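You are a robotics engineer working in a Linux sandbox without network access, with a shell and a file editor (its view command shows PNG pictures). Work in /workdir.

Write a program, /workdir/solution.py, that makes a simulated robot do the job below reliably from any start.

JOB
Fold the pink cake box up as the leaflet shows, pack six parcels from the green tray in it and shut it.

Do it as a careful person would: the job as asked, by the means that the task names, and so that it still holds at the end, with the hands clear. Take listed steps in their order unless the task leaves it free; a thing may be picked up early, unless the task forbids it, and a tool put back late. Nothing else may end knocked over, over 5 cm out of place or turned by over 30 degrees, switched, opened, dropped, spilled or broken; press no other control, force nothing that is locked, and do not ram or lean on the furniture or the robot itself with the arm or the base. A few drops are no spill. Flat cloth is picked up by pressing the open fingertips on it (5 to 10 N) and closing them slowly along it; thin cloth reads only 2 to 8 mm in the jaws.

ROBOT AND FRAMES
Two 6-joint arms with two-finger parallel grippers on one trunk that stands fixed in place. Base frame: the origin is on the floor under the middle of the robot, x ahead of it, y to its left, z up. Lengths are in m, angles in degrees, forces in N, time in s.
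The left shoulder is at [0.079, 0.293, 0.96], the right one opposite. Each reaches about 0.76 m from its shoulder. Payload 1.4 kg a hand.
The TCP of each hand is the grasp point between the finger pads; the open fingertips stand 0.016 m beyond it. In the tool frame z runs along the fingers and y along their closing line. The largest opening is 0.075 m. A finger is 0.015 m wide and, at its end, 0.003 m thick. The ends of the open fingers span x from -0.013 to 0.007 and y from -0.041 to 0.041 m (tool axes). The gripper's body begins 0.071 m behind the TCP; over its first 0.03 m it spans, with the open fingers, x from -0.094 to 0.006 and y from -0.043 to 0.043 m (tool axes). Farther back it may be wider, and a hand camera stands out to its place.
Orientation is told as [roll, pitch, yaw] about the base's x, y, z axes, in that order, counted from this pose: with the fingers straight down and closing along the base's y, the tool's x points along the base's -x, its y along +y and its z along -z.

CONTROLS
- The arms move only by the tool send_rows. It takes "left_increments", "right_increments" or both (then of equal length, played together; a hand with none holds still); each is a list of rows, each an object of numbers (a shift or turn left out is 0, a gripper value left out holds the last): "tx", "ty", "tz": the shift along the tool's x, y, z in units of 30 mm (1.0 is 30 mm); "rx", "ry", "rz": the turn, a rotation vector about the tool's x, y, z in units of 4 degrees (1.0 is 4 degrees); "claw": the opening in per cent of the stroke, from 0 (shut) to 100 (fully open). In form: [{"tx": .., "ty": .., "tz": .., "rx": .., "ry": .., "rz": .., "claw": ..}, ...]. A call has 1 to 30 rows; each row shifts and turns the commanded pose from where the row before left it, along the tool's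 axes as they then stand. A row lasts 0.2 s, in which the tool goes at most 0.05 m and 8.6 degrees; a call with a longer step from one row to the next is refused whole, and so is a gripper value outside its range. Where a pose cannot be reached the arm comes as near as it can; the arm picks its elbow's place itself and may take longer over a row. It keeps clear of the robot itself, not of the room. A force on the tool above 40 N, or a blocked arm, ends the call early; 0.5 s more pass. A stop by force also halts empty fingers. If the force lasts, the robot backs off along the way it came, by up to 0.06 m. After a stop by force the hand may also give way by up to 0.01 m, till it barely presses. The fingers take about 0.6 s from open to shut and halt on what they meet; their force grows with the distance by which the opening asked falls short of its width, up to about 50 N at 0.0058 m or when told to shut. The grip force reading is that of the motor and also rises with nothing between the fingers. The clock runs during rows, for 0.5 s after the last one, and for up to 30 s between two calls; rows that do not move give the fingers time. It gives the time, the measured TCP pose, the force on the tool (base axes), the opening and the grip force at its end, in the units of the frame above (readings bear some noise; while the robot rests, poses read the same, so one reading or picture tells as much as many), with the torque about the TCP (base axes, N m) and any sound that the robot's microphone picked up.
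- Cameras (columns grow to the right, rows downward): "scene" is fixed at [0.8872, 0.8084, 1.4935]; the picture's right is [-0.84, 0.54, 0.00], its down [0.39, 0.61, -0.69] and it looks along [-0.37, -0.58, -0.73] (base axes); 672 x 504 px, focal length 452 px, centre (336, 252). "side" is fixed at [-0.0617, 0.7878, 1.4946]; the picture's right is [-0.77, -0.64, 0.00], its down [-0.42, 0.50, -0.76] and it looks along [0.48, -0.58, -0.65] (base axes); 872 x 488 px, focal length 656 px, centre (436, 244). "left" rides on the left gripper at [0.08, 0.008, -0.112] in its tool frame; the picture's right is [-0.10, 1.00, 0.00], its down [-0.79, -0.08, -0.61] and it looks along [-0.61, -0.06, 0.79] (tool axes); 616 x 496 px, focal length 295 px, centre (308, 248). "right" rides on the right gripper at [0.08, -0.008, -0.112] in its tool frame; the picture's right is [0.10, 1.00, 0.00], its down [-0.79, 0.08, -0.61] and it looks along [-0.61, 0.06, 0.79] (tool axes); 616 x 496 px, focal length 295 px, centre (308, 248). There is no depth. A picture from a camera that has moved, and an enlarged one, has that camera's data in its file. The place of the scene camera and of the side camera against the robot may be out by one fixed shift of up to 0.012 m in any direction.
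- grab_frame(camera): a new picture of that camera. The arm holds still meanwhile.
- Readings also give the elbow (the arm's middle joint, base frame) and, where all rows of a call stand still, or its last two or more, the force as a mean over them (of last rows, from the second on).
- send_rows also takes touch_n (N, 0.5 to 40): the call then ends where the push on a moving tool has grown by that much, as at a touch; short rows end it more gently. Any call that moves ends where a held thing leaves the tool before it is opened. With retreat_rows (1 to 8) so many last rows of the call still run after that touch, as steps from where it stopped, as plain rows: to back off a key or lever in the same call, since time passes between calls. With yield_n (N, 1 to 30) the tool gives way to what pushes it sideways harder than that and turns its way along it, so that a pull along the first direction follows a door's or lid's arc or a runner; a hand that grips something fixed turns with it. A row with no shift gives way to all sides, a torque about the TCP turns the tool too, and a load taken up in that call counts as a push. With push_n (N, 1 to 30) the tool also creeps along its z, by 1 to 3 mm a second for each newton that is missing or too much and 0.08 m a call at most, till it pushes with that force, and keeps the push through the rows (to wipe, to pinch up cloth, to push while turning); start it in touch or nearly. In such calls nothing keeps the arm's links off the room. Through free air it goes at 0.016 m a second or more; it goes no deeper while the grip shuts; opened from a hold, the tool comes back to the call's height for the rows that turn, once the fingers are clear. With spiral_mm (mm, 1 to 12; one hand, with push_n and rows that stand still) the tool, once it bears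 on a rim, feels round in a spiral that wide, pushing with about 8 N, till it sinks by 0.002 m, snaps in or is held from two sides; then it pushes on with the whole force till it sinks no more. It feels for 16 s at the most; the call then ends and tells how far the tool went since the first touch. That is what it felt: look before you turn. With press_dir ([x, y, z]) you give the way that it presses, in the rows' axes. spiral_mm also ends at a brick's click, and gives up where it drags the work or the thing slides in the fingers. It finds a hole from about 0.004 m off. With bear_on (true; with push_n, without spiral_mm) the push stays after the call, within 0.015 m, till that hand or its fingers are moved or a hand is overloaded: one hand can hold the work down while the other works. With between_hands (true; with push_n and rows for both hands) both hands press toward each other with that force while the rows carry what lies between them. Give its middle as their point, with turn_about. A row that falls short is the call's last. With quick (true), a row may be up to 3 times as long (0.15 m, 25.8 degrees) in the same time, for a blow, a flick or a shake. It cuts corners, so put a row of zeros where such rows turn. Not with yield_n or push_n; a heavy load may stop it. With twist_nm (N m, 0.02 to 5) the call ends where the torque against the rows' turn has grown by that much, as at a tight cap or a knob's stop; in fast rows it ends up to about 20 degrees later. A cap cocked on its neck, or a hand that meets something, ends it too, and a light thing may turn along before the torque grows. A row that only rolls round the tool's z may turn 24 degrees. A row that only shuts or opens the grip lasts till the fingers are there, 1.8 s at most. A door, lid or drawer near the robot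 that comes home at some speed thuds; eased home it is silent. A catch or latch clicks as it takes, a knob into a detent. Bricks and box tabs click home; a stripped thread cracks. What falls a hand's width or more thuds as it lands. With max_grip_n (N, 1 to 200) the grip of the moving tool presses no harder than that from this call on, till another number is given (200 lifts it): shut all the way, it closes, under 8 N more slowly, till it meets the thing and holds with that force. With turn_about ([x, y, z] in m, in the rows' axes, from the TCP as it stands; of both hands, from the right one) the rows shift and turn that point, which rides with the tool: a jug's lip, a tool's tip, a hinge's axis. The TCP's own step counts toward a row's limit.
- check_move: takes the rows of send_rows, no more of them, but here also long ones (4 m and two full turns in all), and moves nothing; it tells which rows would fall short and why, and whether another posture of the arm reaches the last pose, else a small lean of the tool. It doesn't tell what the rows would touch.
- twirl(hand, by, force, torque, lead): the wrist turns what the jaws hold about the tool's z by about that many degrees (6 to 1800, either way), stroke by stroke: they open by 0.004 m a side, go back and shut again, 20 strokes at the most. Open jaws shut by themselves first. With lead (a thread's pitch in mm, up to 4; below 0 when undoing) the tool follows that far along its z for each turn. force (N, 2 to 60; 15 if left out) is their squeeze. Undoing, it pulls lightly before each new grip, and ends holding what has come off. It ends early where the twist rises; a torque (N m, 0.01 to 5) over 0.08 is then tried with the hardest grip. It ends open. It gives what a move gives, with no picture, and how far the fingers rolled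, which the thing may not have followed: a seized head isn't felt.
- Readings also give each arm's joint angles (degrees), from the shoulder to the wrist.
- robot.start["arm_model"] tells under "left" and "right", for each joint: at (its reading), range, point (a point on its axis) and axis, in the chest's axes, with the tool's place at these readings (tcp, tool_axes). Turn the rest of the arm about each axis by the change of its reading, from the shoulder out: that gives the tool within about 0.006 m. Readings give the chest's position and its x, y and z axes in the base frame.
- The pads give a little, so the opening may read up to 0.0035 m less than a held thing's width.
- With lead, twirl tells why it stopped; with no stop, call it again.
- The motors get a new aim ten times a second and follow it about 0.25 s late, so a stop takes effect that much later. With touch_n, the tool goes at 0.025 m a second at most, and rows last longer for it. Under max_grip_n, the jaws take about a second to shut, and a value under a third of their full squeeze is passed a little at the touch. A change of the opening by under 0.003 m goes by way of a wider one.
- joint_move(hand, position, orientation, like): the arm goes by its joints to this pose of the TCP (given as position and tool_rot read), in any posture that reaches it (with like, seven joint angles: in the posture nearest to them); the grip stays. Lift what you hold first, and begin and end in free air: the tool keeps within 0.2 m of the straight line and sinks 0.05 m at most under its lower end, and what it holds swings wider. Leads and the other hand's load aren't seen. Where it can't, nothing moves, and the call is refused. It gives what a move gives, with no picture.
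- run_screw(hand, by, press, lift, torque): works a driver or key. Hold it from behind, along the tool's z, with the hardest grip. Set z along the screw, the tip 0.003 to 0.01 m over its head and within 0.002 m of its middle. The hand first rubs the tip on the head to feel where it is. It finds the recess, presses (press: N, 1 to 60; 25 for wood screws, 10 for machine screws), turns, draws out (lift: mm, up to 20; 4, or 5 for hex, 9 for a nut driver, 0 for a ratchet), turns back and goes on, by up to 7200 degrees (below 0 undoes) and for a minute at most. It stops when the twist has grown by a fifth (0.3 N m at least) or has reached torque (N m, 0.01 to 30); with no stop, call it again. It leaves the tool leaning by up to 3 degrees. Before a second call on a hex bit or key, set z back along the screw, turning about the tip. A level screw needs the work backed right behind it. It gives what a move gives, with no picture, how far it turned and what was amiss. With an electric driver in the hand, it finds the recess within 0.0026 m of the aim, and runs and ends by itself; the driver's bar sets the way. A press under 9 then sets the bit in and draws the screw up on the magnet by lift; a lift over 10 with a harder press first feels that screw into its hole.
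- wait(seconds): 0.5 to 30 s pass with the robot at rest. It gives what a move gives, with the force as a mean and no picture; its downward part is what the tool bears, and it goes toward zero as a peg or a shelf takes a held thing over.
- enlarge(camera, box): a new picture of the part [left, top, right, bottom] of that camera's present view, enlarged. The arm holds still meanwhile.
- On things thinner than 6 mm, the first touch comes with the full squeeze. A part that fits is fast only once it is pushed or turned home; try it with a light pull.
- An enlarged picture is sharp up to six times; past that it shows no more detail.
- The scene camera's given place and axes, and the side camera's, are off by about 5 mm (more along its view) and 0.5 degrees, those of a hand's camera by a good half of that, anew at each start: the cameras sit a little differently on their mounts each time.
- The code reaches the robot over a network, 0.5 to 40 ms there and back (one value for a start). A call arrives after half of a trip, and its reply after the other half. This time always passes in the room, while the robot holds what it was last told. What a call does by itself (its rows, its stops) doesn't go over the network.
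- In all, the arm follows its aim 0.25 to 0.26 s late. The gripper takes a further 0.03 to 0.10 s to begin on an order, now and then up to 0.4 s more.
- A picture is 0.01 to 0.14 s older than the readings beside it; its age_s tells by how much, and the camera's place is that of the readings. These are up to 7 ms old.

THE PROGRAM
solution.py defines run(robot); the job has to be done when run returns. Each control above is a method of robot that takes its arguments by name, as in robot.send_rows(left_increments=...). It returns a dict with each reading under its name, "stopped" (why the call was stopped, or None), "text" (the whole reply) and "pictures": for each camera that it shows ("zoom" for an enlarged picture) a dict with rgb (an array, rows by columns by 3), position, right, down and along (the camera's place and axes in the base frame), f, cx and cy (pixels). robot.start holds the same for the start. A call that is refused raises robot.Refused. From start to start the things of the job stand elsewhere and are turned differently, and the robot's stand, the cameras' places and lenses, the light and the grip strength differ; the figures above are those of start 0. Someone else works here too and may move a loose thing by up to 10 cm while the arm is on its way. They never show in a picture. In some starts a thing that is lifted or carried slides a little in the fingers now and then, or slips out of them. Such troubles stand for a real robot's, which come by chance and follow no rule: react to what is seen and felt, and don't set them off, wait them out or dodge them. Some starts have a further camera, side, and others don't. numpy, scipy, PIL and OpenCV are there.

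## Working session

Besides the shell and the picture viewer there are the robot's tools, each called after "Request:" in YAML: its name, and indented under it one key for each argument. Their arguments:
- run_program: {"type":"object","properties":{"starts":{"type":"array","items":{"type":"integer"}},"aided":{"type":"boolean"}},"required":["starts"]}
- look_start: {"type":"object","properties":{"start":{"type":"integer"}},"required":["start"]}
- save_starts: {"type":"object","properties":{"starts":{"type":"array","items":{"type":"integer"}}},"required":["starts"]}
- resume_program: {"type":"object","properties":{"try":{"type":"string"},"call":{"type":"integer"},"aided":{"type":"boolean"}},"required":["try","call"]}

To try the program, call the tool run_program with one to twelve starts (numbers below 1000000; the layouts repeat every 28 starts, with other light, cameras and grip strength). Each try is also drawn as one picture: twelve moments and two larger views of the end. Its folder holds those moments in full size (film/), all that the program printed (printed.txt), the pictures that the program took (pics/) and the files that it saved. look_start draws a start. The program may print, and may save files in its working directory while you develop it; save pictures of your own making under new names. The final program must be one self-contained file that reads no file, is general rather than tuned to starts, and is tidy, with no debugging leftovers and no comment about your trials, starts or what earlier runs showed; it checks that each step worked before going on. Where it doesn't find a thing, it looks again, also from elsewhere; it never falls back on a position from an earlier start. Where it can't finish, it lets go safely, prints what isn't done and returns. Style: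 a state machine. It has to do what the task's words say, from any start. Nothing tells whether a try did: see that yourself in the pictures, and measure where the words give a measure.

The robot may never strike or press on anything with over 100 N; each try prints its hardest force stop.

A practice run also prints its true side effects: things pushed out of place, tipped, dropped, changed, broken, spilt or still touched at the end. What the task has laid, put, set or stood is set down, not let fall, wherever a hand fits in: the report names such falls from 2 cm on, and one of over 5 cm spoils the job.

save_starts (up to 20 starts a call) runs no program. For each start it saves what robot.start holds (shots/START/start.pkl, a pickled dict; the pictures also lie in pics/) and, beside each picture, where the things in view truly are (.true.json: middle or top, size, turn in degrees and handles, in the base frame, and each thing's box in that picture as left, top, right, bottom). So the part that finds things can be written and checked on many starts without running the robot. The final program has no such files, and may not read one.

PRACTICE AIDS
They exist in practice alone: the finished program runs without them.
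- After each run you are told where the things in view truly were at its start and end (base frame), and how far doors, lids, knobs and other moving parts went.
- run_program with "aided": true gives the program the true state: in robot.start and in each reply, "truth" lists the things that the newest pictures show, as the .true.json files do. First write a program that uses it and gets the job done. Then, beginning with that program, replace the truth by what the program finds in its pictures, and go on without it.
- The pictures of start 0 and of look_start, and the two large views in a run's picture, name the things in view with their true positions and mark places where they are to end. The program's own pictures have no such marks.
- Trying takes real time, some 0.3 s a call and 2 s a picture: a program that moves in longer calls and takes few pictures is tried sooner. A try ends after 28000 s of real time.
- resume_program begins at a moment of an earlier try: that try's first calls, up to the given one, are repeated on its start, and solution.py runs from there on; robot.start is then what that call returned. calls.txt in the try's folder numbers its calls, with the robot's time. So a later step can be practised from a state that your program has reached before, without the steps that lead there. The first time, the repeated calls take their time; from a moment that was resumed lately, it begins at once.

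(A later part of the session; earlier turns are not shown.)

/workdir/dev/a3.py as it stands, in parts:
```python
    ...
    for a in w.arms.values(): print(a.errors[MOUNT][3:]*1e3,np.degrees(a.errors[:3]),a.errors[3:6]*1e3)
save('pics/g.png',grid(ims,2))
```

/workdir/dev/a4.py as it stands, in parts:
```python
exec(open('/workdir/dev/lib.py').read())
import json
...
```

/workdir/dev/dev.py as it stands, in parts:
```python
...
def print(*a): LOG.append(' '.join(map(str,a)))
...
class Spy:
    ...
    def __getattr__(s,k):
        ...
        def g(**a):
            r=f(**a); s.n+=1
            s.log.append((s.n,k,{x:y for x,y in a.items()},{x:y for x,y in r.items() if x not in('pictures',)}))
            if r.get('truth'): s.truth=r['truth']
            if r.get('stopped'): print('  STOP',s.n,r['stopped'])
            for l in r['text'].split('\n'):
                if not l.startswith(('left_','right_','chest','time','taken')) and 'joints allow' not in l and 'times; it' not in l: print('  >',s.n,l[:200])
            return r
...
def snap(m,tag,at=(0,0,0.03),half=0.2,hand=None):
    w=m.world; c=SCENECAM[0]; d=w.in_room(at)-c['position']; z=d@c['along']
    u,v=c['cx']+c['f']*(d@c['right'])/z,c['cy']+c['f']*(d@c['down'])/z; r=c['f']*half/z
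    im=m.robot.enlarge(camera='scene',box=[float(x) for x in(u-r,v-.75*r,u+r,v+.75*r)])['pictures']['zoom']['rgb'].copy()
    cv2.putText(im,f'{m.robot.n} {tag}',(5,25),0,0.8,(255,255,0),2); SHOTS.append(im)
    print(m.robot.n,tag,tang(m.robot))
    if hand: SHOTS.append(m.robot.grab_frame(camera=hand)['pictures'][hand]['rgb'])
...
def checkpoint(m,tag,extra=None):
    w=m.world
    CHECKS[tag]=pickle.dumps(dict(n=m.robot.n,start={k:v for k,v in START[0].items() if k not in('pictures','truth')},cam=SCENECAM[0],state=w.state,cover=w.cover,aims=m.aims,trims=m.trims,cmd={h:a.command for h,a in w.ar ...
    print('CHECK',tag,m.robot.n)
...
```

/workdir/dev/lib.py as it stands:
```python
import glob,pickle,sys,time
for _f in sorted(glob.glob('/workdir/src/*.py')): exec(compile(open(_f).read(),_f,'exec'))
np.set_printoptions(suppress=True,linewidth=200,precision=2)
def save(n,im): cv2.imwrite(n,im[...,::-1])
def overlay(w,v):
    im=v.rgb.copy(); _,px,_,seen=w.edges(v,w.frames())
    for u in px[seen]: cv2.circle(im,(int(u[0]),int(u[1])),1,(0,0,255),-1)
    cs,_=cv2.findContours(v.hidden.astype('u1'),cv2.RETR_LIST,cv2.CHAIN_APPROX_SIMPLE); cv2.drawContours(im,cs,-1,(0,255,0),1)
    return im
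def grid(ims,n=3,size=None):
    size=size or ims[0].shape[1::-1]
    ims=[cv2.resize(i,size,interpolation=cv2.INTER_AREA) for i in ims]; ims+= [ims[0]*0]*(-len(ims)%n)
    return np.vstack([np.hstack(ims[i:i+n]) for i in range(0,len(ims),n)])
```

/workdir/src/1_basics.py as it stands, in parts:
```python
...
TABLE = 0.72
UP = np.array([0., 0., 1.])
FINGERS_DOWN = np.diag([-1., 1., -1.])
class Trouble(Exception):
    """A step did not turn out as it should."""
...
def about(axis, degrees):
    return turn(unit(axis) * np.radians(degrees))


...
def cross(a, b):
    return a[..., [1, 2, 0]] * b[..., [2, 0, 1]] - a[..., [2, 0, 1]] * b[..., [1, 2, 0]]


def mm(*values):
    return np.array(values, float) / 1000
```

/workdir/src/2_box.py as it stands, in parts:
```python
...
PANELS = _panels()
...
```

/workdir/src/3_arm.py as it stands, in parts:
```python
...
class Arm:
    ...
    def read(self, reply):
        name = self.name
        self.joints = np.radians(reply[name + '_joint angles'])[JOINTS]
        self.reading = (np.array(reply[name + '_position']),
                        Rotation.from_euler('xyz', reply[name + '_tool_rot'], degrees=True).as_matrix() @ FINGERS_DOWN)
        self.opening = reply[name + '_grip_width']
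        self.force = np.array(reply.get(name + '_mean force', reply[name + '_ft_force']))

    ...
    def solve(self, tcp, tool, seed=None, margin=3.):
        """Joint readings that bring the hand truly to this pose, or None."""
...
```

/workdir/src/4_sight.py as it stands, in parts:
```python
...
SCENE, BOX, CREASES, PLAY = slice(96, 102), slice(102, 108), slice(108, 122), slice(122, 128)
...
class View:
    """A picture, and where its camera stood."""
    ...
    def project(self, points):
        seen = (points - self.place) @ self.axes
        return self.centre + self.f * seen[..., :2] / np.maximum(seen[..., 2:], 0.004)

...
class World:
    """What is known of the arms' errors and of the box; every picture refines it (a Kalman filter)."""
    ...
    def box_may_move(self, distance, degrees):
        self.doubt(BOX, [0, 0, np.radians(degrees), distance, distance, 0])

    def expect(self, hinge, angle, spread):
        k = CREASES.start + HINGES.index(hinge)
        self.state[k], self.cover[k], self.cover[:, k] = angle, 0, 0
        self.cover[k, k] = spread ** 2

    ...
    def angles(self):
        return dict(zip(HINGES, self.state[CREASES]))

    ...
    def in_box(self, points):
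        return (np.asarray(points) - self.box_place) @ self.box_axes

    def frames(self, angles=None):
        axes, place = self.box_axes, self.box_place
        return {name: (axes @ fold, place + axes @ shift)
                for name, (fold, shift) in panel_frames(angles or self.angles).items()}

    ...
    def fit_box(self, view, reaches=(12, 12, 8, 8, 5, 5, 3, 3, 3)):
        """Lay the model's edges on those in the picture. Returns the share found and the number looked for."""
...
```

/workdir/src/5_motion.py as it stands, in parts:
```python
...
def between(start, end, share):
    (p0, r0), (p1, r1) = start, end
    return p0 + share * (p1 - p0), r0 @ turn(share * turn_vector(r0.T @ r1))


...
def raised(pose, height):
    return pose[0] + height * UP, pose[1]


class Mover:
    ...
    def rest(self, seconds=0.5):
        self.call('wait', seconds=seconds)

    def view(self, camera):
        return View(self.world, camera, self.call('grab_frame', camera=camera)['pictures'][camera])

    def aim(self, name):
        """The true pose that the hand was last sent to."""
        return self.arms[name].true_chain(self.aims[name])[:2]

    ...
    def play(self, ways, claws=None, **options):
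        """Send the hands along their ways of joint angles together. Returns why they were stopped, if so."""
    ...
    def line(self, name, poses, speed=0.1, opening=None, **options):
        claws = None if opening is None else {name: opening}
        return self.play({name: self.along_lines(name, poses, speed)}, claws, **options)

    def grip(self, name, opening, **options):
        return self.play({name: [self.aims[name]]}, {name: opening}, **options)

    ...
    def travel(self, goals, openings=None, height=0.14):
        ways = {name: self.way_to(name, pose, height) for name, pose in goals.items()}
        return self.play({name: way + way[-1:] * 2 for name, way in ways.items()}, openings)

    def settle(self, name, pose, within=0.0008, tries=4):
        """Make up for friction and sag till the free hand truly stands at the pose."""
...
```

Request:
resume_program:
  try: "runs/008_start18"
  call: 29
  aided: true

```text
start 18: the program ran to its end; ended at 69 s after 18 calls; force stops 0; side effects: none; picture: runs/011_start18/film.png
truly, at the start (base frame, m): pink cake box middle [0.433, 0.112, 0.721], turned 5.0 degrees; parcel middle [0.474, -0.32, 0.733], turned 89.0 degrees; pink cake box inside top [0.433, 0.114, 0.723], turned 5.0 degrees; parcel middle [0.481, -0.227, 0.733], turned 82.0 degrees; parcel middle [0.396, -0.315, 0.733], turned 84.0 degrees; parcel middle [0.403, -0.221, 0.733], turned 91.0 degrees; parcel middle [0.318, -0.309, 0.733], turned 88.0 degrees; parcel middle [0.325, -0.215, 0.733], turned 83.0 degrees; pink cake box left front ear middle [0.324, -0.01, 0.721], turned to -0.0 degrees (shut 90.0, open 0.0); pink cake box left side middle [0.315, 0.102, 0.721], turned to 0.0 degrees (shut 90.0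, open 0.0); pink cake box front wall middle [0.443, 0.001, 0.721], turned to -0.0 degrees (shut 90.0, open 0.0); pink cake box wall top middle [0.445, -0.026, 0.721], turned to -0.0 degrees (shut 90.0, open 0.0); pink cake box inner wall middle [0.448, -0.054, 0.721], turned to -0.0 degrees (shut 90.0, open 0.0); pink cake box left back ear middle [0.305, 0.212, 0.721], turned to 0.0 degrees (shut 90.0, open 0.0); green tray middle [0.399, -0.268, 0.726], turned 86.0 degrees; pink cake box back wall middle [0.424, 0.223, 0.721], turned to -0.0 degrees (shut 90.0, open 0.0)
truly, at the end (base frame, m): pink cake box middle [0.432, 0.113, 0.722], turned 5.0 degrees; parcel middle [0.474, -0.32, 0.733], turned 89.0 degrees; pink cake box inside top [0.432, 0.115, 0.723], turned 5.0 degrees; parcel middle [0.481, -0.227, 0.733], turned 82.0 degrees; parcel middle [0.396, -0.315, 0.733], turned 84.0 degrees; parcel middle [0.403, -0.221, 0.733], turned 91.0 degrees; parcel middle [0.318, -0.309, 0.733], turned 88.0 degrees; parcel middle [0.325, -0.215, 0.733], turned 83.0 degrees; pink cake box left side middle [0.313, 0.103, 0.723], turned to 3.2 degrees (shut 90.0, open 0.0); pink cake box left front ear middle [0.323, -0.009, 0.723], turned to 0.0 degrees (shut 90.0, open 0.0); pink cake box left back ear middle [0.304, 0.213, 0.723], turned to 0.0 degrees (shut 90.0, open 0.0); pink cake box front wall middle [0.442, 0.002, 0.721], turned to 0.0 degrees (shut 90.0, open 0.0); pink cake box wall top middle [0.444, -0.026, 0.722], turned to -0.0 degrees (shut 90.0, open 0.0); pink cake box back wall middle [0.423, 0.224, 0.722], turned to -0.0 degrees (shut 90.0, open 0.0); pink cake box inner wall middle [0.447, -0.053, 0.721], turned to -0.0 degrees (shut 90.0, open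 0.0); pink cake box right side middle [0.551, 0.123, 0.722], turned to -0.0 degrees (shut 90.0, open 0.0)
truly, parts that move: pink cake box left front ear turns from 90 (shut) to 0 (open) degrees: -0 at the start, -0 to -0 on the way, 0 at the end; pink cake box left side turns from 90 (shut) to 0 (open) degrees: 0 at the start, 0 to 18.8 on the way, 3.2 at the end; pink cake box front wall turns from 90 (shut) to 0 (open) degrees: -0 at the start, -0 to -0 on the way, 0 at the end; pink cake box wall top turns from 90 (shut) to 0 (open) degrees: -0 at the start, -0 to -0 on the way, -0 at the end; pink cake box inner wall turns from 90 (shut) to 0 (open) degrees: -0 at the start, -0 to -0 on the way, -0 at the end; pink cake box left back ear turns from 90 (shut) to 0 (open) degrees: 0 at the start, 0 to 0 on the way, 0 at the end; pink cake box back wall turns from 90 (shut) to 0 (open) degrees: -0 at the start, -0 to 0.1 on the way, -0 at the end; pink cake box left lid wing turns from 90 (shut) to 0 (open) degrees: 0 at the start, 0 to 0 on the way, 0 at the end
```

```bash
cd /workdir; ./p
```

```text
/workdir/runs/011_start18
   36 l above [-90.7 -20.6  10.8] [-148.7  -20.4    8.3] F [ 0.9 -1.2  0.6] w 0.0581 0.2
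   37 l pressed [-92.3 -17.8   3.5] [-150.   -17.6    0.9] F [-4.9  0.1 17. ] w 0.0578 0.1
   38 l shut [-93.5 -17.9   3.7] [-142.9  -17.9    1.1] F [-3.8 -2.6 13.8] w 0.0495 13.6
39 shut  | [([0.433, 0.112, 0.721], 5.0, 0)]
   40 l -5 [-93.2 -18.2   3.7] [-141.8  -18.5    7.7] F [-4.4 -0.5 12.8] w 0.0488 10.2
41 -5 ls=8 | [([0.433, 0.113, 0.721], 5.0, 0)]
   42 l -15 [-93.6 -18.2   4.2] [-140.1  -18.8   17. ] F [-2.6 -0.8 10.2] w 0.0482 5.9
43 -15 ls=18 | [([0.433, 0.113, 0.721], 5.0, 0)]
   44 l -30 [-100.   -18.8    5.9] [-124.4  -19.1   19.8] F [-2.5  1.6  3.9] w 0.0281 0.1
45 -30 ls=3 | [([0.431, 0.112, 0.722], 5.0, 0)]
47 released ls=3 | [([0.432, 0.113, 0.722], 5.0, 0)]
CHECK one 47
Traceback (most recent call last):
  File "solution.py", line 749, in run
    try: experiment(m,extra)
         ~~~~~~~~~~^^^^^^^^^
  File "solution.py", line 791, in experiment
    m.travel({'left':hp(w,(-170,Y,60),90,(20,0))},{'left':0.05})
    ~~~~~~~~^^^^^^^^^^^^^^^^^^^^^^^^^^^^^^^^^^^^^^^^^^^^^^^^^^^^
  File "solution.py", line 677, in travel
    ways = {name: self.way_to(name, pose, height) for name, pose in goals.items()}
                  ~~~~~~~~~~~^^^^^^^^^^^^^^^^^^^^
  File "solution.py", line 663, in way_to
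    raise Trouble(f'the {name} hand cannot reach {np.round(pose[0], 3)}')
<run_path>.Trouble: the left hand cannot reach [0.26 0.08 0.8 ]
```

View /workdir/pics/shots0.png

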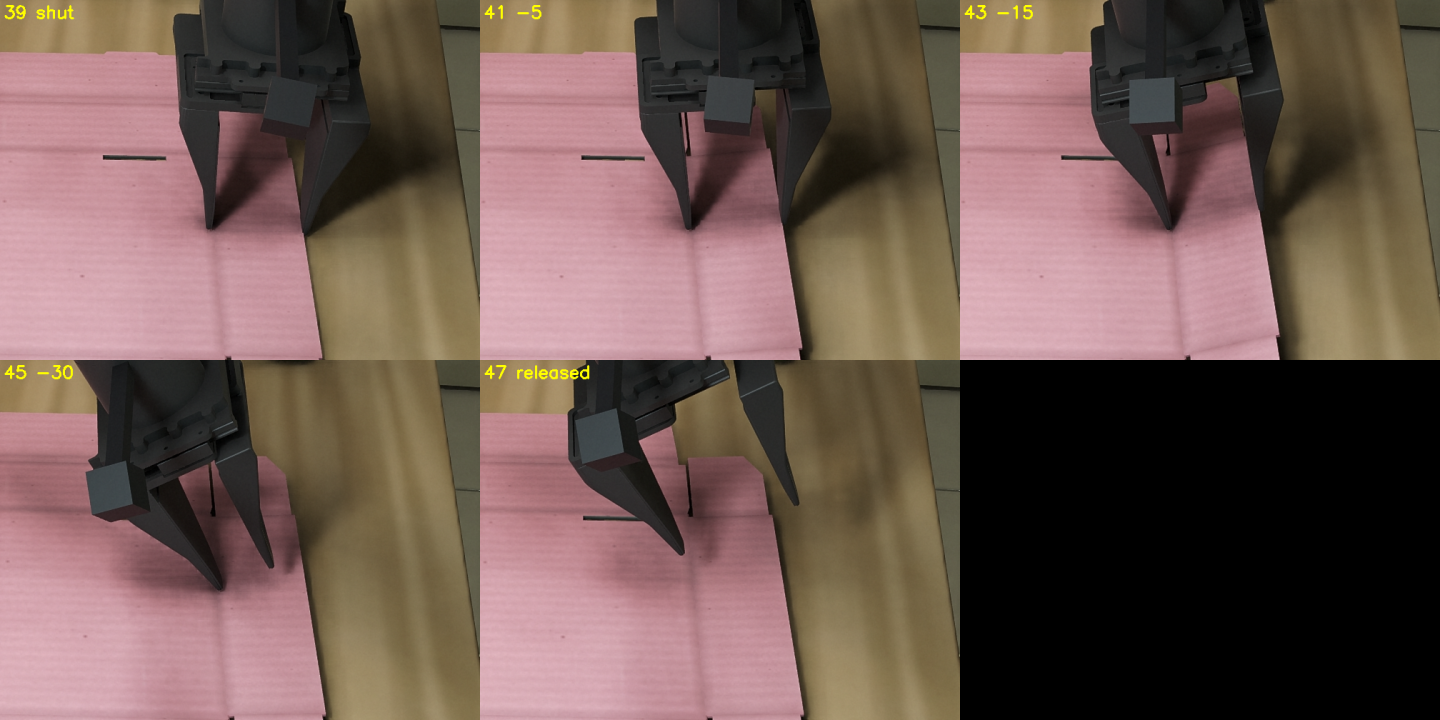

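```bash
cd /workdir
cat > dev/a5.py <<'E'
exec(open('dev/lib.py').read())
import json
ims=[]
for s in range(28):
    st=pickle.load(open(f'shots/{s}/start.pkl','rb')); w=World(st); v=View(w,'scene',st['pictures']['scene'])
    x,y=np.meshgrid(np.arange(1.0,0,-.004),np.arange(.8,-.5,-.004),indexing='ij'); g=np.stack([x,y,x*0+TABLE],-1)
    im=cv2.remap(v.rgb,*(v.project(g).astype('f4').transpose(2,0,1)),cv2.INTER_LINEAR)
    for sy in(.293,-.293): cv2.circle(im,(int((.8-sy)/.004),int((1-.079)/.004)),int(.53/.004),(0,255,255),1)
    cv2.putText(im,str(s),(3,18),0,.6,(255,255,0),2); ims.append(im)
save('pics/g.png',grid(ims,6))
st=pickle.load(open(f'shots/0/start.pkl','rb')); w=World(st); a=w.arms['left']
print(np.degrees(a.limits).T)
for r in (.15,.2,.25,.3,.35,.4,.45,.5,.55,.6,.65,.7):
    out=[]
    for hd in (0,90):
        ok=[l for l in range(-70,71,5) if a.solve(np.array([.079+r,.293,TABLE+.02]),about([0,1,0],-l)@about(UP,hd)@FINGERS_DOWN) is not None]
        out.append((ok[0],ok[-1]) if ok else None)
    ok=[l for l in range(-70,71,5) if a.solve(np.array([.079+r,.293,TABLE+.02]),about([1,0,0],l)@FINGERS_DOWN) is not None]
    print(r,out,'side',(ok[0],ok[-1]) if ok else None)
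E
python3 dev/a5.py
```

```text
[[-148.  -88.    2.  -88.    2. -118.]
 [ 173.  118.  175.   88.  178.  118.]]
0.15 [(-65, 20), (-65, 10)] side (-70, 70)
0.2 [(-55, 30), (-55, 25)] side (-70, 70)
0.25 [(-45, 50), (-45, 40)] side (-70, 70)
0.3 [(-35, 55), (-40, 50)] side (-70, 70)
0.35 [(-25, 60), (-30, 55)] side (-65, 65)
0.4 [(-15, 65), (-20, 60)] side (-60, 55)
0.45 [(-5, 70), (-10, 65)] side (-40, 35)
0.5 [(10, 70), (0, 70)] side None
0.55 [(20, 70), (10, 70)] side None
0.6 [(35, 70), (25, 70)] side None
0.65 [(45, 70), (35, 70)] side None
0.7 [(65, 70), (55, 70)] side None
```

View /workdir/pics/g.png

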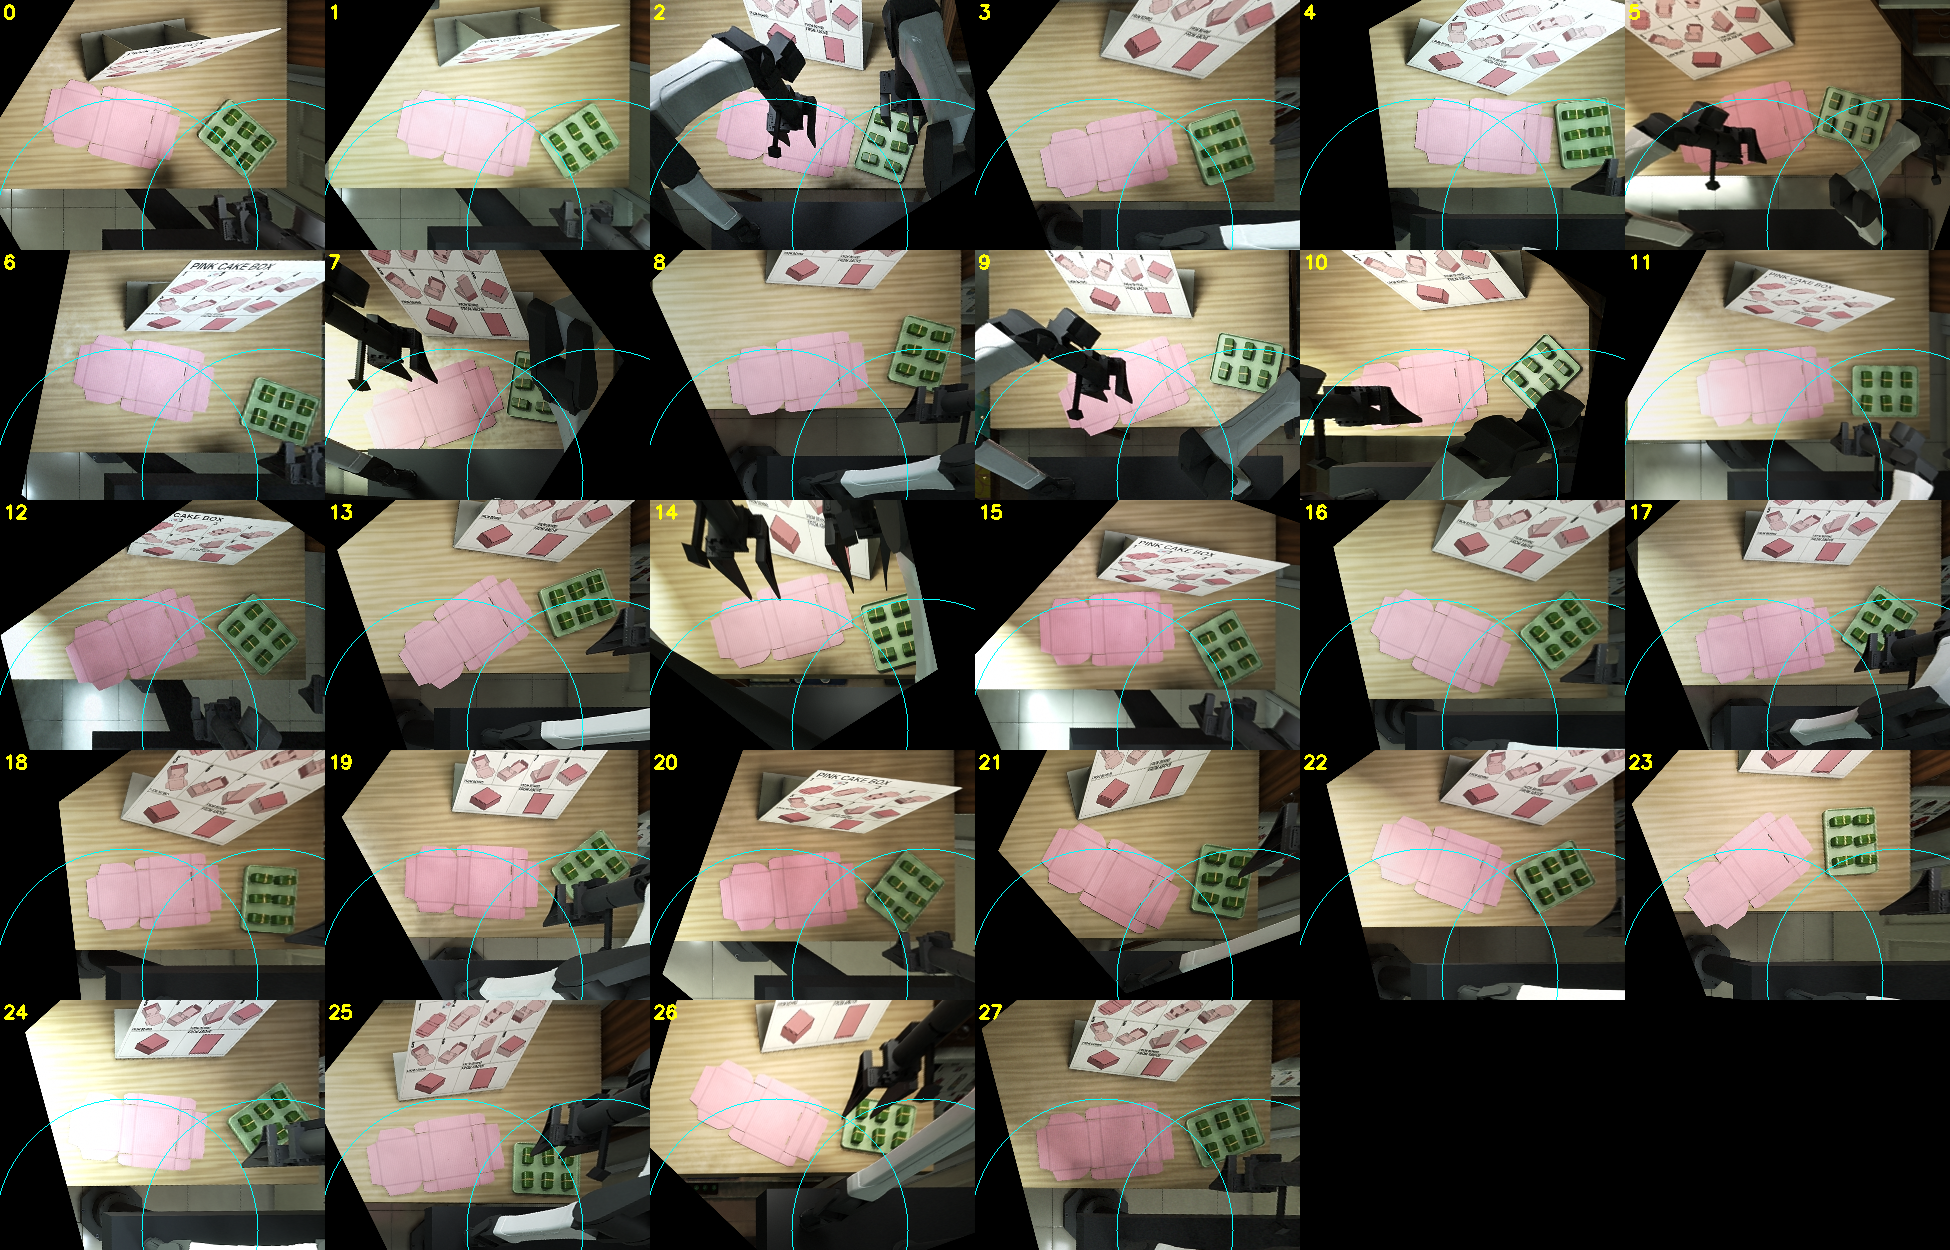

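```bash
cd /workdir; cat >> dev/common.py <<'E'

def now(m,part):
    r=[t['now'] for t in m.robot.truth if t['name'].endswith(part)]
    return r[0] if r else None
class Crease:
    """u outward, z over the hinge axis, s along (mm). tilt>0: fingers point outward"""
    def __init__(c,w,name,s=0,pitch=0,flip=1):
        parent,hinge,out,_=PANELS[name]; fold,shift=w.frames()[parent]
        c.w=w; c.out,c.up=fold@out,fold[:,2]; c.along=cross(c.out,c.up); c.o=fold@hinge+shift+c.along*s/1e3; c.flip=flip
        y=c.out*flip; z=-c.up
        c.R0=about(c.along,0)@about(c.out,pitch)@np.column_stack([cross(y,z),y,z])
        c.tipx=0 if abs(pitch)<1 else (5 if c.R0[:,0]@c.up<0 else -6)
    def pose(c,u,z,tilt,y=0):
        R=about(c.along,tilt)@c.R0
        return c.o+(u*c.out+z*c.up)/1e3-R@mm(c.tipx,y*c.flip,16),R
    def tips(c,m,h,tag=''):
        a=m.arms[h]; p,R=a.pose
        T=[(p+R@[c.tipx/1e3,k*c.flip*a.opening/2,.016]-c.o)*1e3 for k in(-1,1)]
        print('  ',m.robot.n,h[0],tag,'A',*[np.array([t@c.out,t@c.up]).round(1) for t in T],'s %.1f'%(T[0]@c.along),'tilt %.1f'%np.degrees(np.arctan2(R[:,2]@c.out,-R[:,2]@c.up)),'F',np.array([a.force@c.out,a.force@c.up]).round(1),'w',a.opening,m.reply[h+'_finger_force'])
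def rows(m,h,poses,claws=None,**o):
    way=[];j=m.aims[h]
    for p in poses:
        j=m.arms[h].solve(*p,j)
        if j is None: raise Trouble('reach %d/%d'%(len(way),len(poses)))
        way.append(j)
    return m.play({h:way},None if claws is None else {h:np.array(claws)/1e3},**o)
def span(c,L,th,uA,press):
    t=np.radians(th); B=L*np.array([np.cos(t),np.sin(t)])+0.8*np.array([np.sin(t),-np.cos(t)]); d=B-[uA,1.5]
    op=np.hypot(*d); return c.pose(uA,1.5-press,np.degrees(np.arctan2(d[1],d[0])),-op/2),op
def pinch(c,th,r,lift=0):
    t=np.radians(th); return c.pose(r*np.cos(t),r*np.sin(t)+lift,th-90)
E
cat > dev/e6.py <<'E'
def experiment(m,extra):
    w=m.world; h='left'; L=49.05
    for name,part,top,lean in (('near','left side',40,35),('far','right side',65,0)):
        c=Crease(w,name,0,0,-1 if name=='near' else 1); at=w.in_box(c.o)
        P=lambda z:c.pose(-21,1.5+z,-1.8,-37)
        m.travel({h:P(15)},{h:.074},height=0.1); m.settle(h,P(6)); c.tips(m,h,'above')
        m.line(h,[P(-5)]*3,speed=.03); c.tips(m,h,'pressed')
        ths=np.linspace(0,top,int(top/7)+1)
        if name=='near':
            S=[span(c,L,0,-18,5)]*2+[span(c,L,t,u,5) for t,u in zip(ths[1:],np.linspace(-18,-4,len(ths))[1:])]
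            rows(m,h,[s[0] for s in S],[s[1]-2 for s in S[1:]+S[-1:]]); print([round(s[1],1) for s in S])
        else:
            rows(m,h,[span(c,L,0,-20,6)[0]]*5,[0],max_grip_n=8); c.tips(m,h,'shut')
            rows(m,h,[span(c,L,t,-20,6)[0] for t in ths[1:]])
        c.tips(m,h,'lifted'); snap(m,'lifted',at,.13)
        p,R=m.aim(h); m.grip(h,.075,max_grip_n=200); m.line(h,[(p-.03*R[:,2]+.02*UP,R)]); snap(m,'released',at,.13)
        a=now(m,part)
        if a is None or a<12: continue
        checkpoint(m,name)
        th=90-lean
        t=np.radians(a); mid=np.array([np.cos(t),np.sin(t)])*(L-14)
        d=np.array([np.cos(np.radians(th)),np.sin(np.radians(th))])
        op=40
        G=lambda back:c.pose(L*np.cos(t)+4+back*d[0]-(L*np.sin(t)-3)*d[0]/d[1],3+back*d[1],-lean,op/2)
        m.line(h,[raised(G(45),.02),G(30),G(0),G(0)],opening=op/1e3); c.tips(m,h,'around'); snap(m,'around',at,.13)
        e=pinch(c,th,25); g=G(0)
        rows(m,h,[between(g,e,k) for k in np.linspace(0,1,8)[1:]]+[e]*3,list(np.linspace(op,0,8)[1:])); c.tips(m,h,'pinched'); snap(m,'pinched',at,.13)
        for goal in (90,105):
            rows(m,h,[pinch(c,x,25) for x in np.linspace(th,goal,int((goal-th)/5)+2)]+[pinch(c,goal,25)]*2,[0]); c.tips(m,h,str(goal)); snap(m,str(goal),at,.13)
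            m.grip(h,.04); snap(m,'open',at,.13); th=goal
            if goal==90: m.grip(h,0)
        m.line(h,[raised(m.aim(h),.05)]); snap(m,'gone',at,.13)
        m.rest(); v=m.view(h); w.box_may_move(.004,2); w.expect(name,now(m,part) or 88,5); print(w.fit_box(v),w.box_place,w.angles[name])
        checkpoint(m,name+'_up')
E
./b e6 008_start18 cal
```

```text
resume call 29
```

Request:
resume_program:
  try: "runs/008_start18"
  call: 29
  aided: true

```text
start 18: the program ran to its end; ended at 56 s after 4 calls; force stops 0; side effects: cake box is still touched; picture: runs/012_start18/film.png
truly, at the start (base frame, m): pink cake box middle [0.433, 0.112, 0.721], turned 5.0 degrees; parcel middle [0.474, -0.32, 0.733], turned 89.0 degrees; pink cake box inside top [0.433, 0.114, 0.723], turned 5.0 degrees; parcel middle [0.481, -0.227, 0.733], turned 82.0 degrees; parcel middle [0.396, -0.315, 0.733], turned 84.0 degrees; parcel middle [0.403, -0.221, 0.733], turned 91.0 degrees; parcel middle [0.318, -0.309, 0.733], turned 88.0 degrees; parcel middle [0.325, -0.215, 0.733], turned 83.0 degrees; pink cake box left front ear middle [0.324, -0.01, 0.721], turned to -0.0 degrees (shut 90.0, open 0.0); pink cake box left side middle [0.315, 0.102, 0.721], turned to 0.0 degrees (shut 90.0, open 0.0); pink cake box front wall middle [0.443, 0.001, 0.721], turned to -0.0 degrees (shut 90.0, open 0.0); pink cake box wall top middle [0.445, -0.026, 0.721], turned to -0.0 degrees (shut 90.0, open 0.0); pink cake box inner wall middle [0.448, -0.054, 0.721], turned to -0.0 degrees (shut 90.0, open 0.0); pink cake box left back ear middle [0.305, 0.212, 0.721], turned to 0.0 degrees (shut 90.0, open 0.0); green tray middle [0.399, -0.268, 0.726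], turned 86.0 degrees; pink cake box back wall middle [0.424, 0.223, 0.721], turned to -0.0 degrees (shut 90.0, open 0.0)
truly, at the end (base frame, m): pink cake box middle [0.433, 0.112, 0.721], turned 5.0 degrees; parcel middle [0.474, -0.32, 0.733], turned 89.0 degrees; pink cake box inside top [0.433, 0.114, 0.723], turned 5.0 degrees; parcel middle [0.481, -0.227, 0.733], turned 82.0 degrees; parcel middle [0.396, -0.315, 0.733], turned 84.0 degrees; parcel middle [0.403, -0.221, 0.733], turned 91.0 degrees; parcel middle [0.318, -0.309, 0.733], turned 88.0 degrees; parcel middle [0.325, -0.215, 0.733], turned 83.0 degrees; pink cake box left side middle [0.315, 0.102, 0.721], turned to 0.0 degrees (shut 90.0, open 0.0); pink cake box left front ear middle [0.324, -0.01, 0.722], turned to 0.0 degrees (shut 90.0, open 0.0); pink cake box left back ear middle [0.305, 0.212, 0.721], turned to 0.0 degrees (shut 90.0, open 0.0); pink cake box front wall middle [0.443, 0.001, 0.722], turned to 0.0 degrees (shut 90.0, open 0.0); pink cake box back wall middle [0.424, 0.223, 0.721], turned to 0.0 degrees (shut 90.0, open 0.0); pink cake box wall top middle [0.445, -0.026, 0.722], turned to -0.0 degrees (shut 90.0, open 0.0); pink cake box inner wall middle [0.448, -0.054, 0.722], turned to -0.0 degrees (shut 90.0, open 0.0); pink cake box left lid wing middle [0.306, 0.323, 0.722], turned to 0.0 degrees (shut 90.0, open 0.0)
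truly, parts that move: pink cake box left front ear turns from 90 (shut) to 0 (open) degrees: -0 at the start, -0 to -0 on the way, 0 at the end; pink cake box left side turns from 90 (shut) to 0 (open) degrees: 0 at the start, 0 to 0 on the way, 0 at the end; pink cake box front wall turns from 90 (shut) to 0 (open) degrees: -0 at the start, -0 to -0 on the way, 0 at the end; pink cake box wall top turns from 90 (shut) to 0 (open) degrees: -0 at the start, -0 to -0 on the way, -0 at the end; pink cake box inner wall turns from 90 (shut) to 0 (open) degrees: -0 at the start, -0 to -0 on the way, -0 at the end; pink cake box left back ear turns from 90 (shut) to 0 (open) degrees: 0 at the start, 0 to 0 on the way, 0 at the end; pink cake box back wall turns from 90 (shut) to 0 (open) degrees: -0 at the start, -0 to -0 on the way, 0 at the end; pink cake box left lid wing turns from 90 (shut) to 0 (open) degrees: 0 at the start, 0 to 0 on the way, 0 at the end
```

```bash
cd /workdir; ./p
```

```text
/workdir/runs/012_start18
   31 l above A [-20.8   7.4] [54.   5.6] s 0.1 tilt -1.4 F [0.9 2.3] w 0.0749 0.1
   32 l pressed A [-20.1   1.7] [54.4 -0.3] s 1.4 tilt -1.6 F [ 5.3 17.5] w 0.0746 0.2
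Traceback (most recent call last):
  File "solution.py", line 749, in run
    try: experiment(m,extra)
         ~~~~~~~~~~^^^^^^^^^
  File "solution.py", line 818, in experiment
    rows(m,h,[s[0] for s in S],[s[1]-2 for s in S[1:]+S[-1:]]); print([round(s[1],1) for s in S])
    ~~~~^^^^^^^^^^^^^^^^^^^^^^^^^^^^^^^^^^^^^^^^^^^^^^^^^^^^^^
  File "solution.py", line 802, in rows
    return m.play({h:way},None if claws is None else {h:np.array(claws)/1e3},**o)
           ~~~~~~^^^^^^^^^^^^^^^^^^^^^^^^^^^^^^^^^^^^^^^^^^^^^^^^^^^^^^^^^^^^^^^^
  File "solution.py", line 640, in play
    reply = self.call('send_rows', **{name + '_increments': r for name, r in rows.items()}, **options)
  File "solution.py", line 578, in call
    reply = getattr(self.robot, control)(**arguments)
  File "solution.py", line 702, in g
    r=f(**a); s.n+=1
Refused: row 7 steps farther than a row can; nothing moved
```

```bash
cd /workdir; sed -i 's/int(top\/7)+1/int(top\/6)+2/' dev/e6.py; ./b e6 008_start18 cal
```

```text
resume call 29
```

Request:
resume_program:
  try: "runs/008_start18"
  call: 29
  aided: true

```text
start 18: the program ran to its end; ended at 61 s after 8 calls; force stops 0; side effects: none; picture: runs/013_start18/film.png
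truly, at the start (base frame, m): pink cake box middle [0.433, 0.112, 0.721], turned 5.0 degrees; parcel middle [0.474, -0.32, 0.733], turned 89.0 degrees; pink cake box inside top [0.433, 0.114, 0.723], turned 5.0 degrees; parcel middle [0.481, -0.227, 0.733], turned 82.0 degrees; parcel middle [0.396, -0.315, 0.733], turned 84.0 degrees; parcel middle [0.403, -0.221, 0.733], turned 91.0 degrees; parcel middle [0.318, -0.309, 0.733], turned 88.0 degrees; parcel middle [0.325, -0.215, 0.733], turned 83.0 degrees; pink cake box left front ear middle [0.324, -0.01, 0.721], turned to -0.0 degrees (shut 90.0, open 0.0); pink cake box left side middle [0.315, 0.102, 0.721], turned to 0.0 degrees (shut 90.0, open 0.0); pink cake box front wall middle [0.443, 0.001, 0.721], turned to -0.0 degrees (shut 90.0, open 0.0); pink cake box wall top middle [0.445, -0.026, 0.721], turned to -0.0 degrees (shut 90.0, open 0.0); pink cake box inner wall middle [0.448, -0.054, 0.721], turned to -0.0 degrees (shut 90.0, open 0.0); pink cake box left back ear middle [0.305, 0.212, 0.721], turned to 0.0 degrees (shut 90.0, open 0.0); green tray middle [0.399, -0.268, 0.726], turned 86.0 degrees; pink cake box back wall middle [0.424, 0.223, 0.721], turned to -0.0 degrees (shut 90.0, open 0.0)
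truly, at the end (base frame, m): pink cake box middle [0.434, 0.113, 0.721], turned 5.0 degrees; parcel middle [0.474, -0.32, 0.733], turned 89.0 degrees; pink cake box inside top [0.434, 0.115, 0.723], turned 5.0 degrees; parcel middle [0.481, -0.227, 0.733], turned 82.0 degrees; parcel middle [0.396, -0.315, 0.733], turned 84.0 degrees; parcel middle [0.403, -0.221, 0.733], turned 91.0 degrees; parcel middle [0.318, -0.309, 0.733], turned 88.0 degrees; parcel middle [0.325, -0.215, 0.733], turned 83.0 degrees; pink cake box left side middle [0.316, 0.103, 0.722], turned to 0.1 degrees (shut 90.0, open 0.0); pink cake box left front ear middle [0.326, -0.009, 0.722], turned to 0.2 degrees (shut 90.0, open 0.0); pink cake box left back ear middle [0.306, 0.213, 0.722], turned to 0.1 degrees (shut 90.0, open 0.0); pink cake box front wall middle [0.444, 0.002, 0.722], turned to 0.3 degrees (shut 90.0, open 0.0); pink cake box back wall middle [0.425, 0.224, 0.721], turned to -0.0 degrees (shut 90.0, open 0.0); pink cake box wall top middle [0.447, -0.025, 0.722], turned to -0.0 degrees (shut 90.0, open 0.0); pink cake box inner wall middle [0.449, -0.053, 0.722], turned to -0.0 degrees (shut 90.0, open 0.0); pink cake box right side middle [0.553, 0.124, 0.722], turned to 0.1 degrees (shut 90.0, open 0.0)
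truly, parts that move: pink cake box left front ear turns from 90 (shut) to 0 (open) degrees: -0 at the start, -0 to 0.2 on the way, 0.2 at the end; pink cake box left side turns from 90 (shut) to 0 (open) degrees: 0 at the start, 0 to 0.1 on the way, 0.1 at the end; pink cake box front wall turns from 90 (shut) to 0 (open) degrees: -0 at the start, -0 to 0.4 on the way, 0.3 at the end; pink cake box wall top turns from 90 (shut) to 0 (open) degrees: -0 at the start, -0 to -0 on the way, -0 at the end; pink cake box inner wall turns from 90 (shut) to 0 (open) degrees: -0 at the start, -0 to -0 on the way, -0 at the end; pink cake box left back ear turns from 90 (shut) to 0 (open) degrees: 0 at the start, 0 to 0.1 on the way, 0.1 at the end; pink cake box back wall turns from 90 (shut) to 0 (open) degrees: -0 at the start, -0 to 0.1 on the way, -0 at the end; pink cake box left lid wing turns from 90 (shut) to 0 (open) degrees: 0 at the start, 0 to 0 on the way, 0 at the end
```

```bash
cd /workdir; ./p
```

```text
/workdir/runs/013_start18
   31 l above A [-21.    7.2] [53.9  5.4] s 0.2 tilt -1.4 F [-0.3  1.9] w 0.0749 0.1
   32 l pressed A [-20.3   1.8] [54.3 -0.3] s 1.7 tilt -1.6 F [ 5.2 18. ] w 0.0746 0.0
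[np.float64(67.1), np.float64(67.1), np.float64(64.9), np.float64(62.7), np.float64(60.4), np.float64(58.0), np.float64(55.7), np.float64(53.4), np.float64(51.3)]
   33 l lifted A [-9.3  2.8] [31.5 29.6] s -0.5 tilt 33.3 F [-3.6 13.7] w 0.0488 0.0
34 lifted  | [([0.436, 0.113, 0.722], 5.0, 0)]
37 released  | [([0.434, 0.113, 0.721], 5.0, 0)]
Traceback (most recent call last):
  File "solution.py", line 749, in run
    try: experiment(m,extra)
         ~~~~~~~~~~^^^^^^^^^
  File "solution.py", line 813, in experiment
    m.travel({h:P(15)},{h:.074},height=0.1); m.settle(h,P(6)); c.tips(m,h,'above')
    ~~~~~~~~^^^^^^^^^^^^^^^^^^^^^^^^^^^^^^^
  File "solution.py", line 677, in travel
    ways = {name: self.way_to(name, pose, height) for name, pose in goals.items()}
                  ~~~~~~~~~~~^^^^^^^^^^^^^^^^^^^^
  File "solution.py", line 663, in way_to
    raise Trouble(f'the {name} hand cannot reach {np.round(pose[0], 3)}')
<run_path>.Trouble: the left hand cannot reach [0.54 0.12 0.75]
```

```bash
cd /workdir; python3 - <<'E'
s=open('dev/e6.py').read()
s=s.replace("c=Crease(w,name,0,0,-1 if name=='near' else 1)","c=Crease(w,name,0,0,-1 if name=='near' else 1)")
s=s.replace("if name=='near':\n            S","if 0:\n            S")
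s=s.replace("""            checkpoint(m,name+'_up')""","")
s+="""        if name=='near':
            c=Crease(w,name,0,0,-1); G=pinch(c,90,25)
            m.line(h,[raised(G,.04),G,G],opening=.03); m.grip(h,0)
            m.line(h,[(G[0]+[-.05,.03,0],about(UP,-5)@G[1])]*3); c.tips(m,h,'dragged'); snap(m,'dragged',at,.2); m.grip(h,.03);  m.line(h,[raised(m.aim(h),.05)])
            w.state[BOX][2:5]=[w.state[BOX][2]-np.radians(5),*(G[0]+[-.05,.03,0]+about(UP,-5)@(w.box_place-G[0]))[:2]]
            m.rest(); v=m.view(h); w.box_may_move(.004,2); print(w.fit_box(v),w.box_place,w.angles[name]); checkpoint(m,'dragged')
"""
open('dev/e6.py','w').write(s)
E
./b e6 008_start18 cal
```

```text
resume call 29
```

Request:
resume_program:
  try: "runs/008_start18"
  call: 29
  aided: true

```text
start 18: the program ran to its end; ended at 62 s after 9 calls; force stops 0; side effects: none; picture: runs/014_start18/film.png
truly, at the start (base frame, m): pink cake box middle [0.433, 0.112, 0.721], turned 5.0 degrees; parcel middle [0.474, -0.32, 0.733], turned 89.0 degrees; pink cake box inside top [0.433, 0.114, 0.723], turned 5.0 degrees; parcel middle [0.481, -0.227, 0.733], turned 82.0 degrees; parcel middle [0.396, -0.315, 0.733], turned 84.0 degrees; parcel middle [0.403, -0.221, 0.733], turned 91.0 degrees; parcel middle [0.318, -0.309, 0.733], turned 88.0 degrees; parcel middle [0.325, -0.215, 0.733], turned 83.0 degrees; pink cake box left front ear middle [0.324, -0.01, 0.721], turned to -0.0 degrees (shut 90.0, open 0.0); pink cake box left side middle [0.315, 0.102, 0.721], turned to 0.0 degrees (shut 90.0, open 0.0); pink cake box front wall middle [0.443, 0.001, 0.721], turned to -0.0 degrees (shut 90.0, open 0.0); pink cake box wall top middle [0.445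, -0.026, 0.721], turned to -0.0 degrees (shut 90.0, open 0.0); pink cake box inner wall middle [0.448, -0.054, 0.721], turned to -0.0 degrees (shut 90.0, open 0.0); pink cake box left back ear middle [0.305, 0.212, 0.721], turned to 0.0 degrees (shut 90.0, open 0.0); green tray middle [0.399, -0.268, 0.726], turned 86.0 degrees; pink cake box back wall middle [0.424, 0.223, 0.721], turned to -0.0 degrees (shut 90.0, open 0.0)
truly, at the end (base frame, m): pink cake box middle [0.432, 0.113, 0.721], turned 5.0 degrees; parcel middle [0.474, -0.32, 0.733], turned 89.0 degrees; pink cake box inside top [0.432, 0.114, 0.723], turned 5.0 degrees; parcel middle [0.481, -0.227, 0.733], turned 82.0 degrees; parcel middle [0.396, -0.315, 0.733], turned 84.0 degrees; parcel middle [0.403, -0.221, 0.733], turned 91.0 degrees; parcel middle [0.318, -0.309, 0.733], turned 88.0 degrees; parcel middle [0.325, -0.215, 0.733], turned 83.0 degrees; pink cake box left side middle [0.313, 0.103, 0.722], turned to 0.1 degrees (shut 90.0, open 0.0); pink cake box left front ear middle [0.323, -0.009, 0.722], turned to 0.0 degrees (shut 90.0, open 0.0); pink cake box left back ear middle [0.304, 0.213, 0.722], turned to 0.1 degrees (shut 90.0, open 0.0); pink cake box front wall middle [0.441, 0.002, 0.722], turned to 0.0 degrees (shut 90.0, open 0.0); pink cake box back wall middle [0.422, 0.224, 0.721], turned to -0.0 degrees (shut 90.0, open 0.0); pink cake box wall top middle [0.444, -0.026, 0.722], turned to -0.0 degrees (shut 90.0, open 0.0); pink cake box inner wall middle [0.446, -0.053, 0.722], turned to -0.0 degrees (shut 90.0, open 0.0); pink cake box right side middle [0.551, 0.123, 0.722], turned to 0.0 degrees (shut 90.0, open 0.0)
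truly, parts that move: pink cake box left front ear turns from 90 (shut) to 0 (open) degrees: -0 at the start, -0 to -0 on the way, 0 at the end; pink cake box left side turns from 90 (shut) to 0 (open) degrees: 0 at the start, 0 to 0.2 on the way, 0.1 at the end; pink cake box front wall turns from 90 (shut) to 0 (open) degrees: -0 at the start, -0 to -0 on the way, 0 at the end; pink cake box wall top turns from 90 (shut) to 0 (open) degrees: -0 at the start, -0 to -0 on the way, -0 at the end; pink cake box inner wall turns from 90 (shut) to 0 (open) degrees: -0 at the start, -0 to -0 on the way, -0 at the end; pink cake box left back ear turns from 90 (shut) to 0 (open) degrees: 0 at the start, 0 to 0.1 on the way, 0.1 at the end; pink cake box back wall turns from 90 (shut) to 0 (open) degrees: -0 at the start, -0 to 0.1 on the way, -0 at the end; pink cake box left lid wing turns from 90 (shut) to 0 (open) degrees: 0 at the start, 0 to 0 on the way, 0 at the end
```

```bash
cd /workdir; ./p
```

```text
/workdir/runs/014_start18
   31 l above A [-20.9   7.8] [54.  6.] s -0.1 tilt -1.3 F [-0.2  2. ] w 0.0749 0.1
   32 l pressed A [-20.4   1.8] [54.2 -0.3] s 1.3 tilt -1.6 F [ 5.5 18.5] w 0.0746 0.0
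   33 l shut A [-18.7   1.6] [48.5 -0.7] s 1.4 tilt -2.0 F [ 5.2 19.1] w 0.0673 7.8
   34 l lifted A [-16.1   3.3] [27.8 24.5] s -0.1 tilt 25.8 F [-0.7  9.9] w 0.0488 0.0
35 lifted  | [([0.432, 0.112, 0.721], 5.0, 0)]
38 released  | [([0.432, 0.113, 0.721], 5.0, 0)]
Traceback (most recent call last):
  File "solution.py", line 749, in run
    try: experiment(m,extra)
         ~~~~~~~~~~^^^^^^^^^
  File "solution.py", line 813, in experiment
    m.travel({h:P(15)},{h:.074},height=0.1); m.settle(h,P(6)); c.tips(m,h,'above')
    ~~~~~~~~^^^^^^^^^^^^^^^^^^^^^^^^^^^^^^^
  File "solution.py", line 677, in travel
    ways = {name: self.way_to(name, pose, height) for name, pose in goals.items()}
                  ~~~~~~~~~~~^^^^^^^^^^^^^^^^^^^^
  File "solution.py", line 663, in way_to
    raise Trouble(f'the {name} hand cannot reach {np.round(pose[0], 3)}')
<run_path>.Trouble: the left hand cannot reach [0.54 0.12 0.75]
```

```bash
cd /workdir; python3 - <<'E'
s=open('dev/e6.py').read()
s=s.replace("rows(m,h,[span(c,L,0,-20,6)[0]]*5,[0],max_grip_n=8); c.tips(m,h,'shut')\n            rows(m,h,[span(c,L,t,-20,6)[0] for t in ths[1:]])",
"rows(m,h,[span(c,L,0,-19,7)[0]]*7,[0],max_grip_n=14); c.tips(m,h,'shut')\n            for tt in ((2,5),(10,15,20),(26,33,40)): rows(m,h,[span(c,L,t,-19,7)[0] for t in tt]); c.tips(m,h,str(tt)); snap(m,str(tt),at,.1)")
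open('dev/e6.py','w').write(s)
E
./b e6 008_start18 cal
```

```text
resume call 29
```

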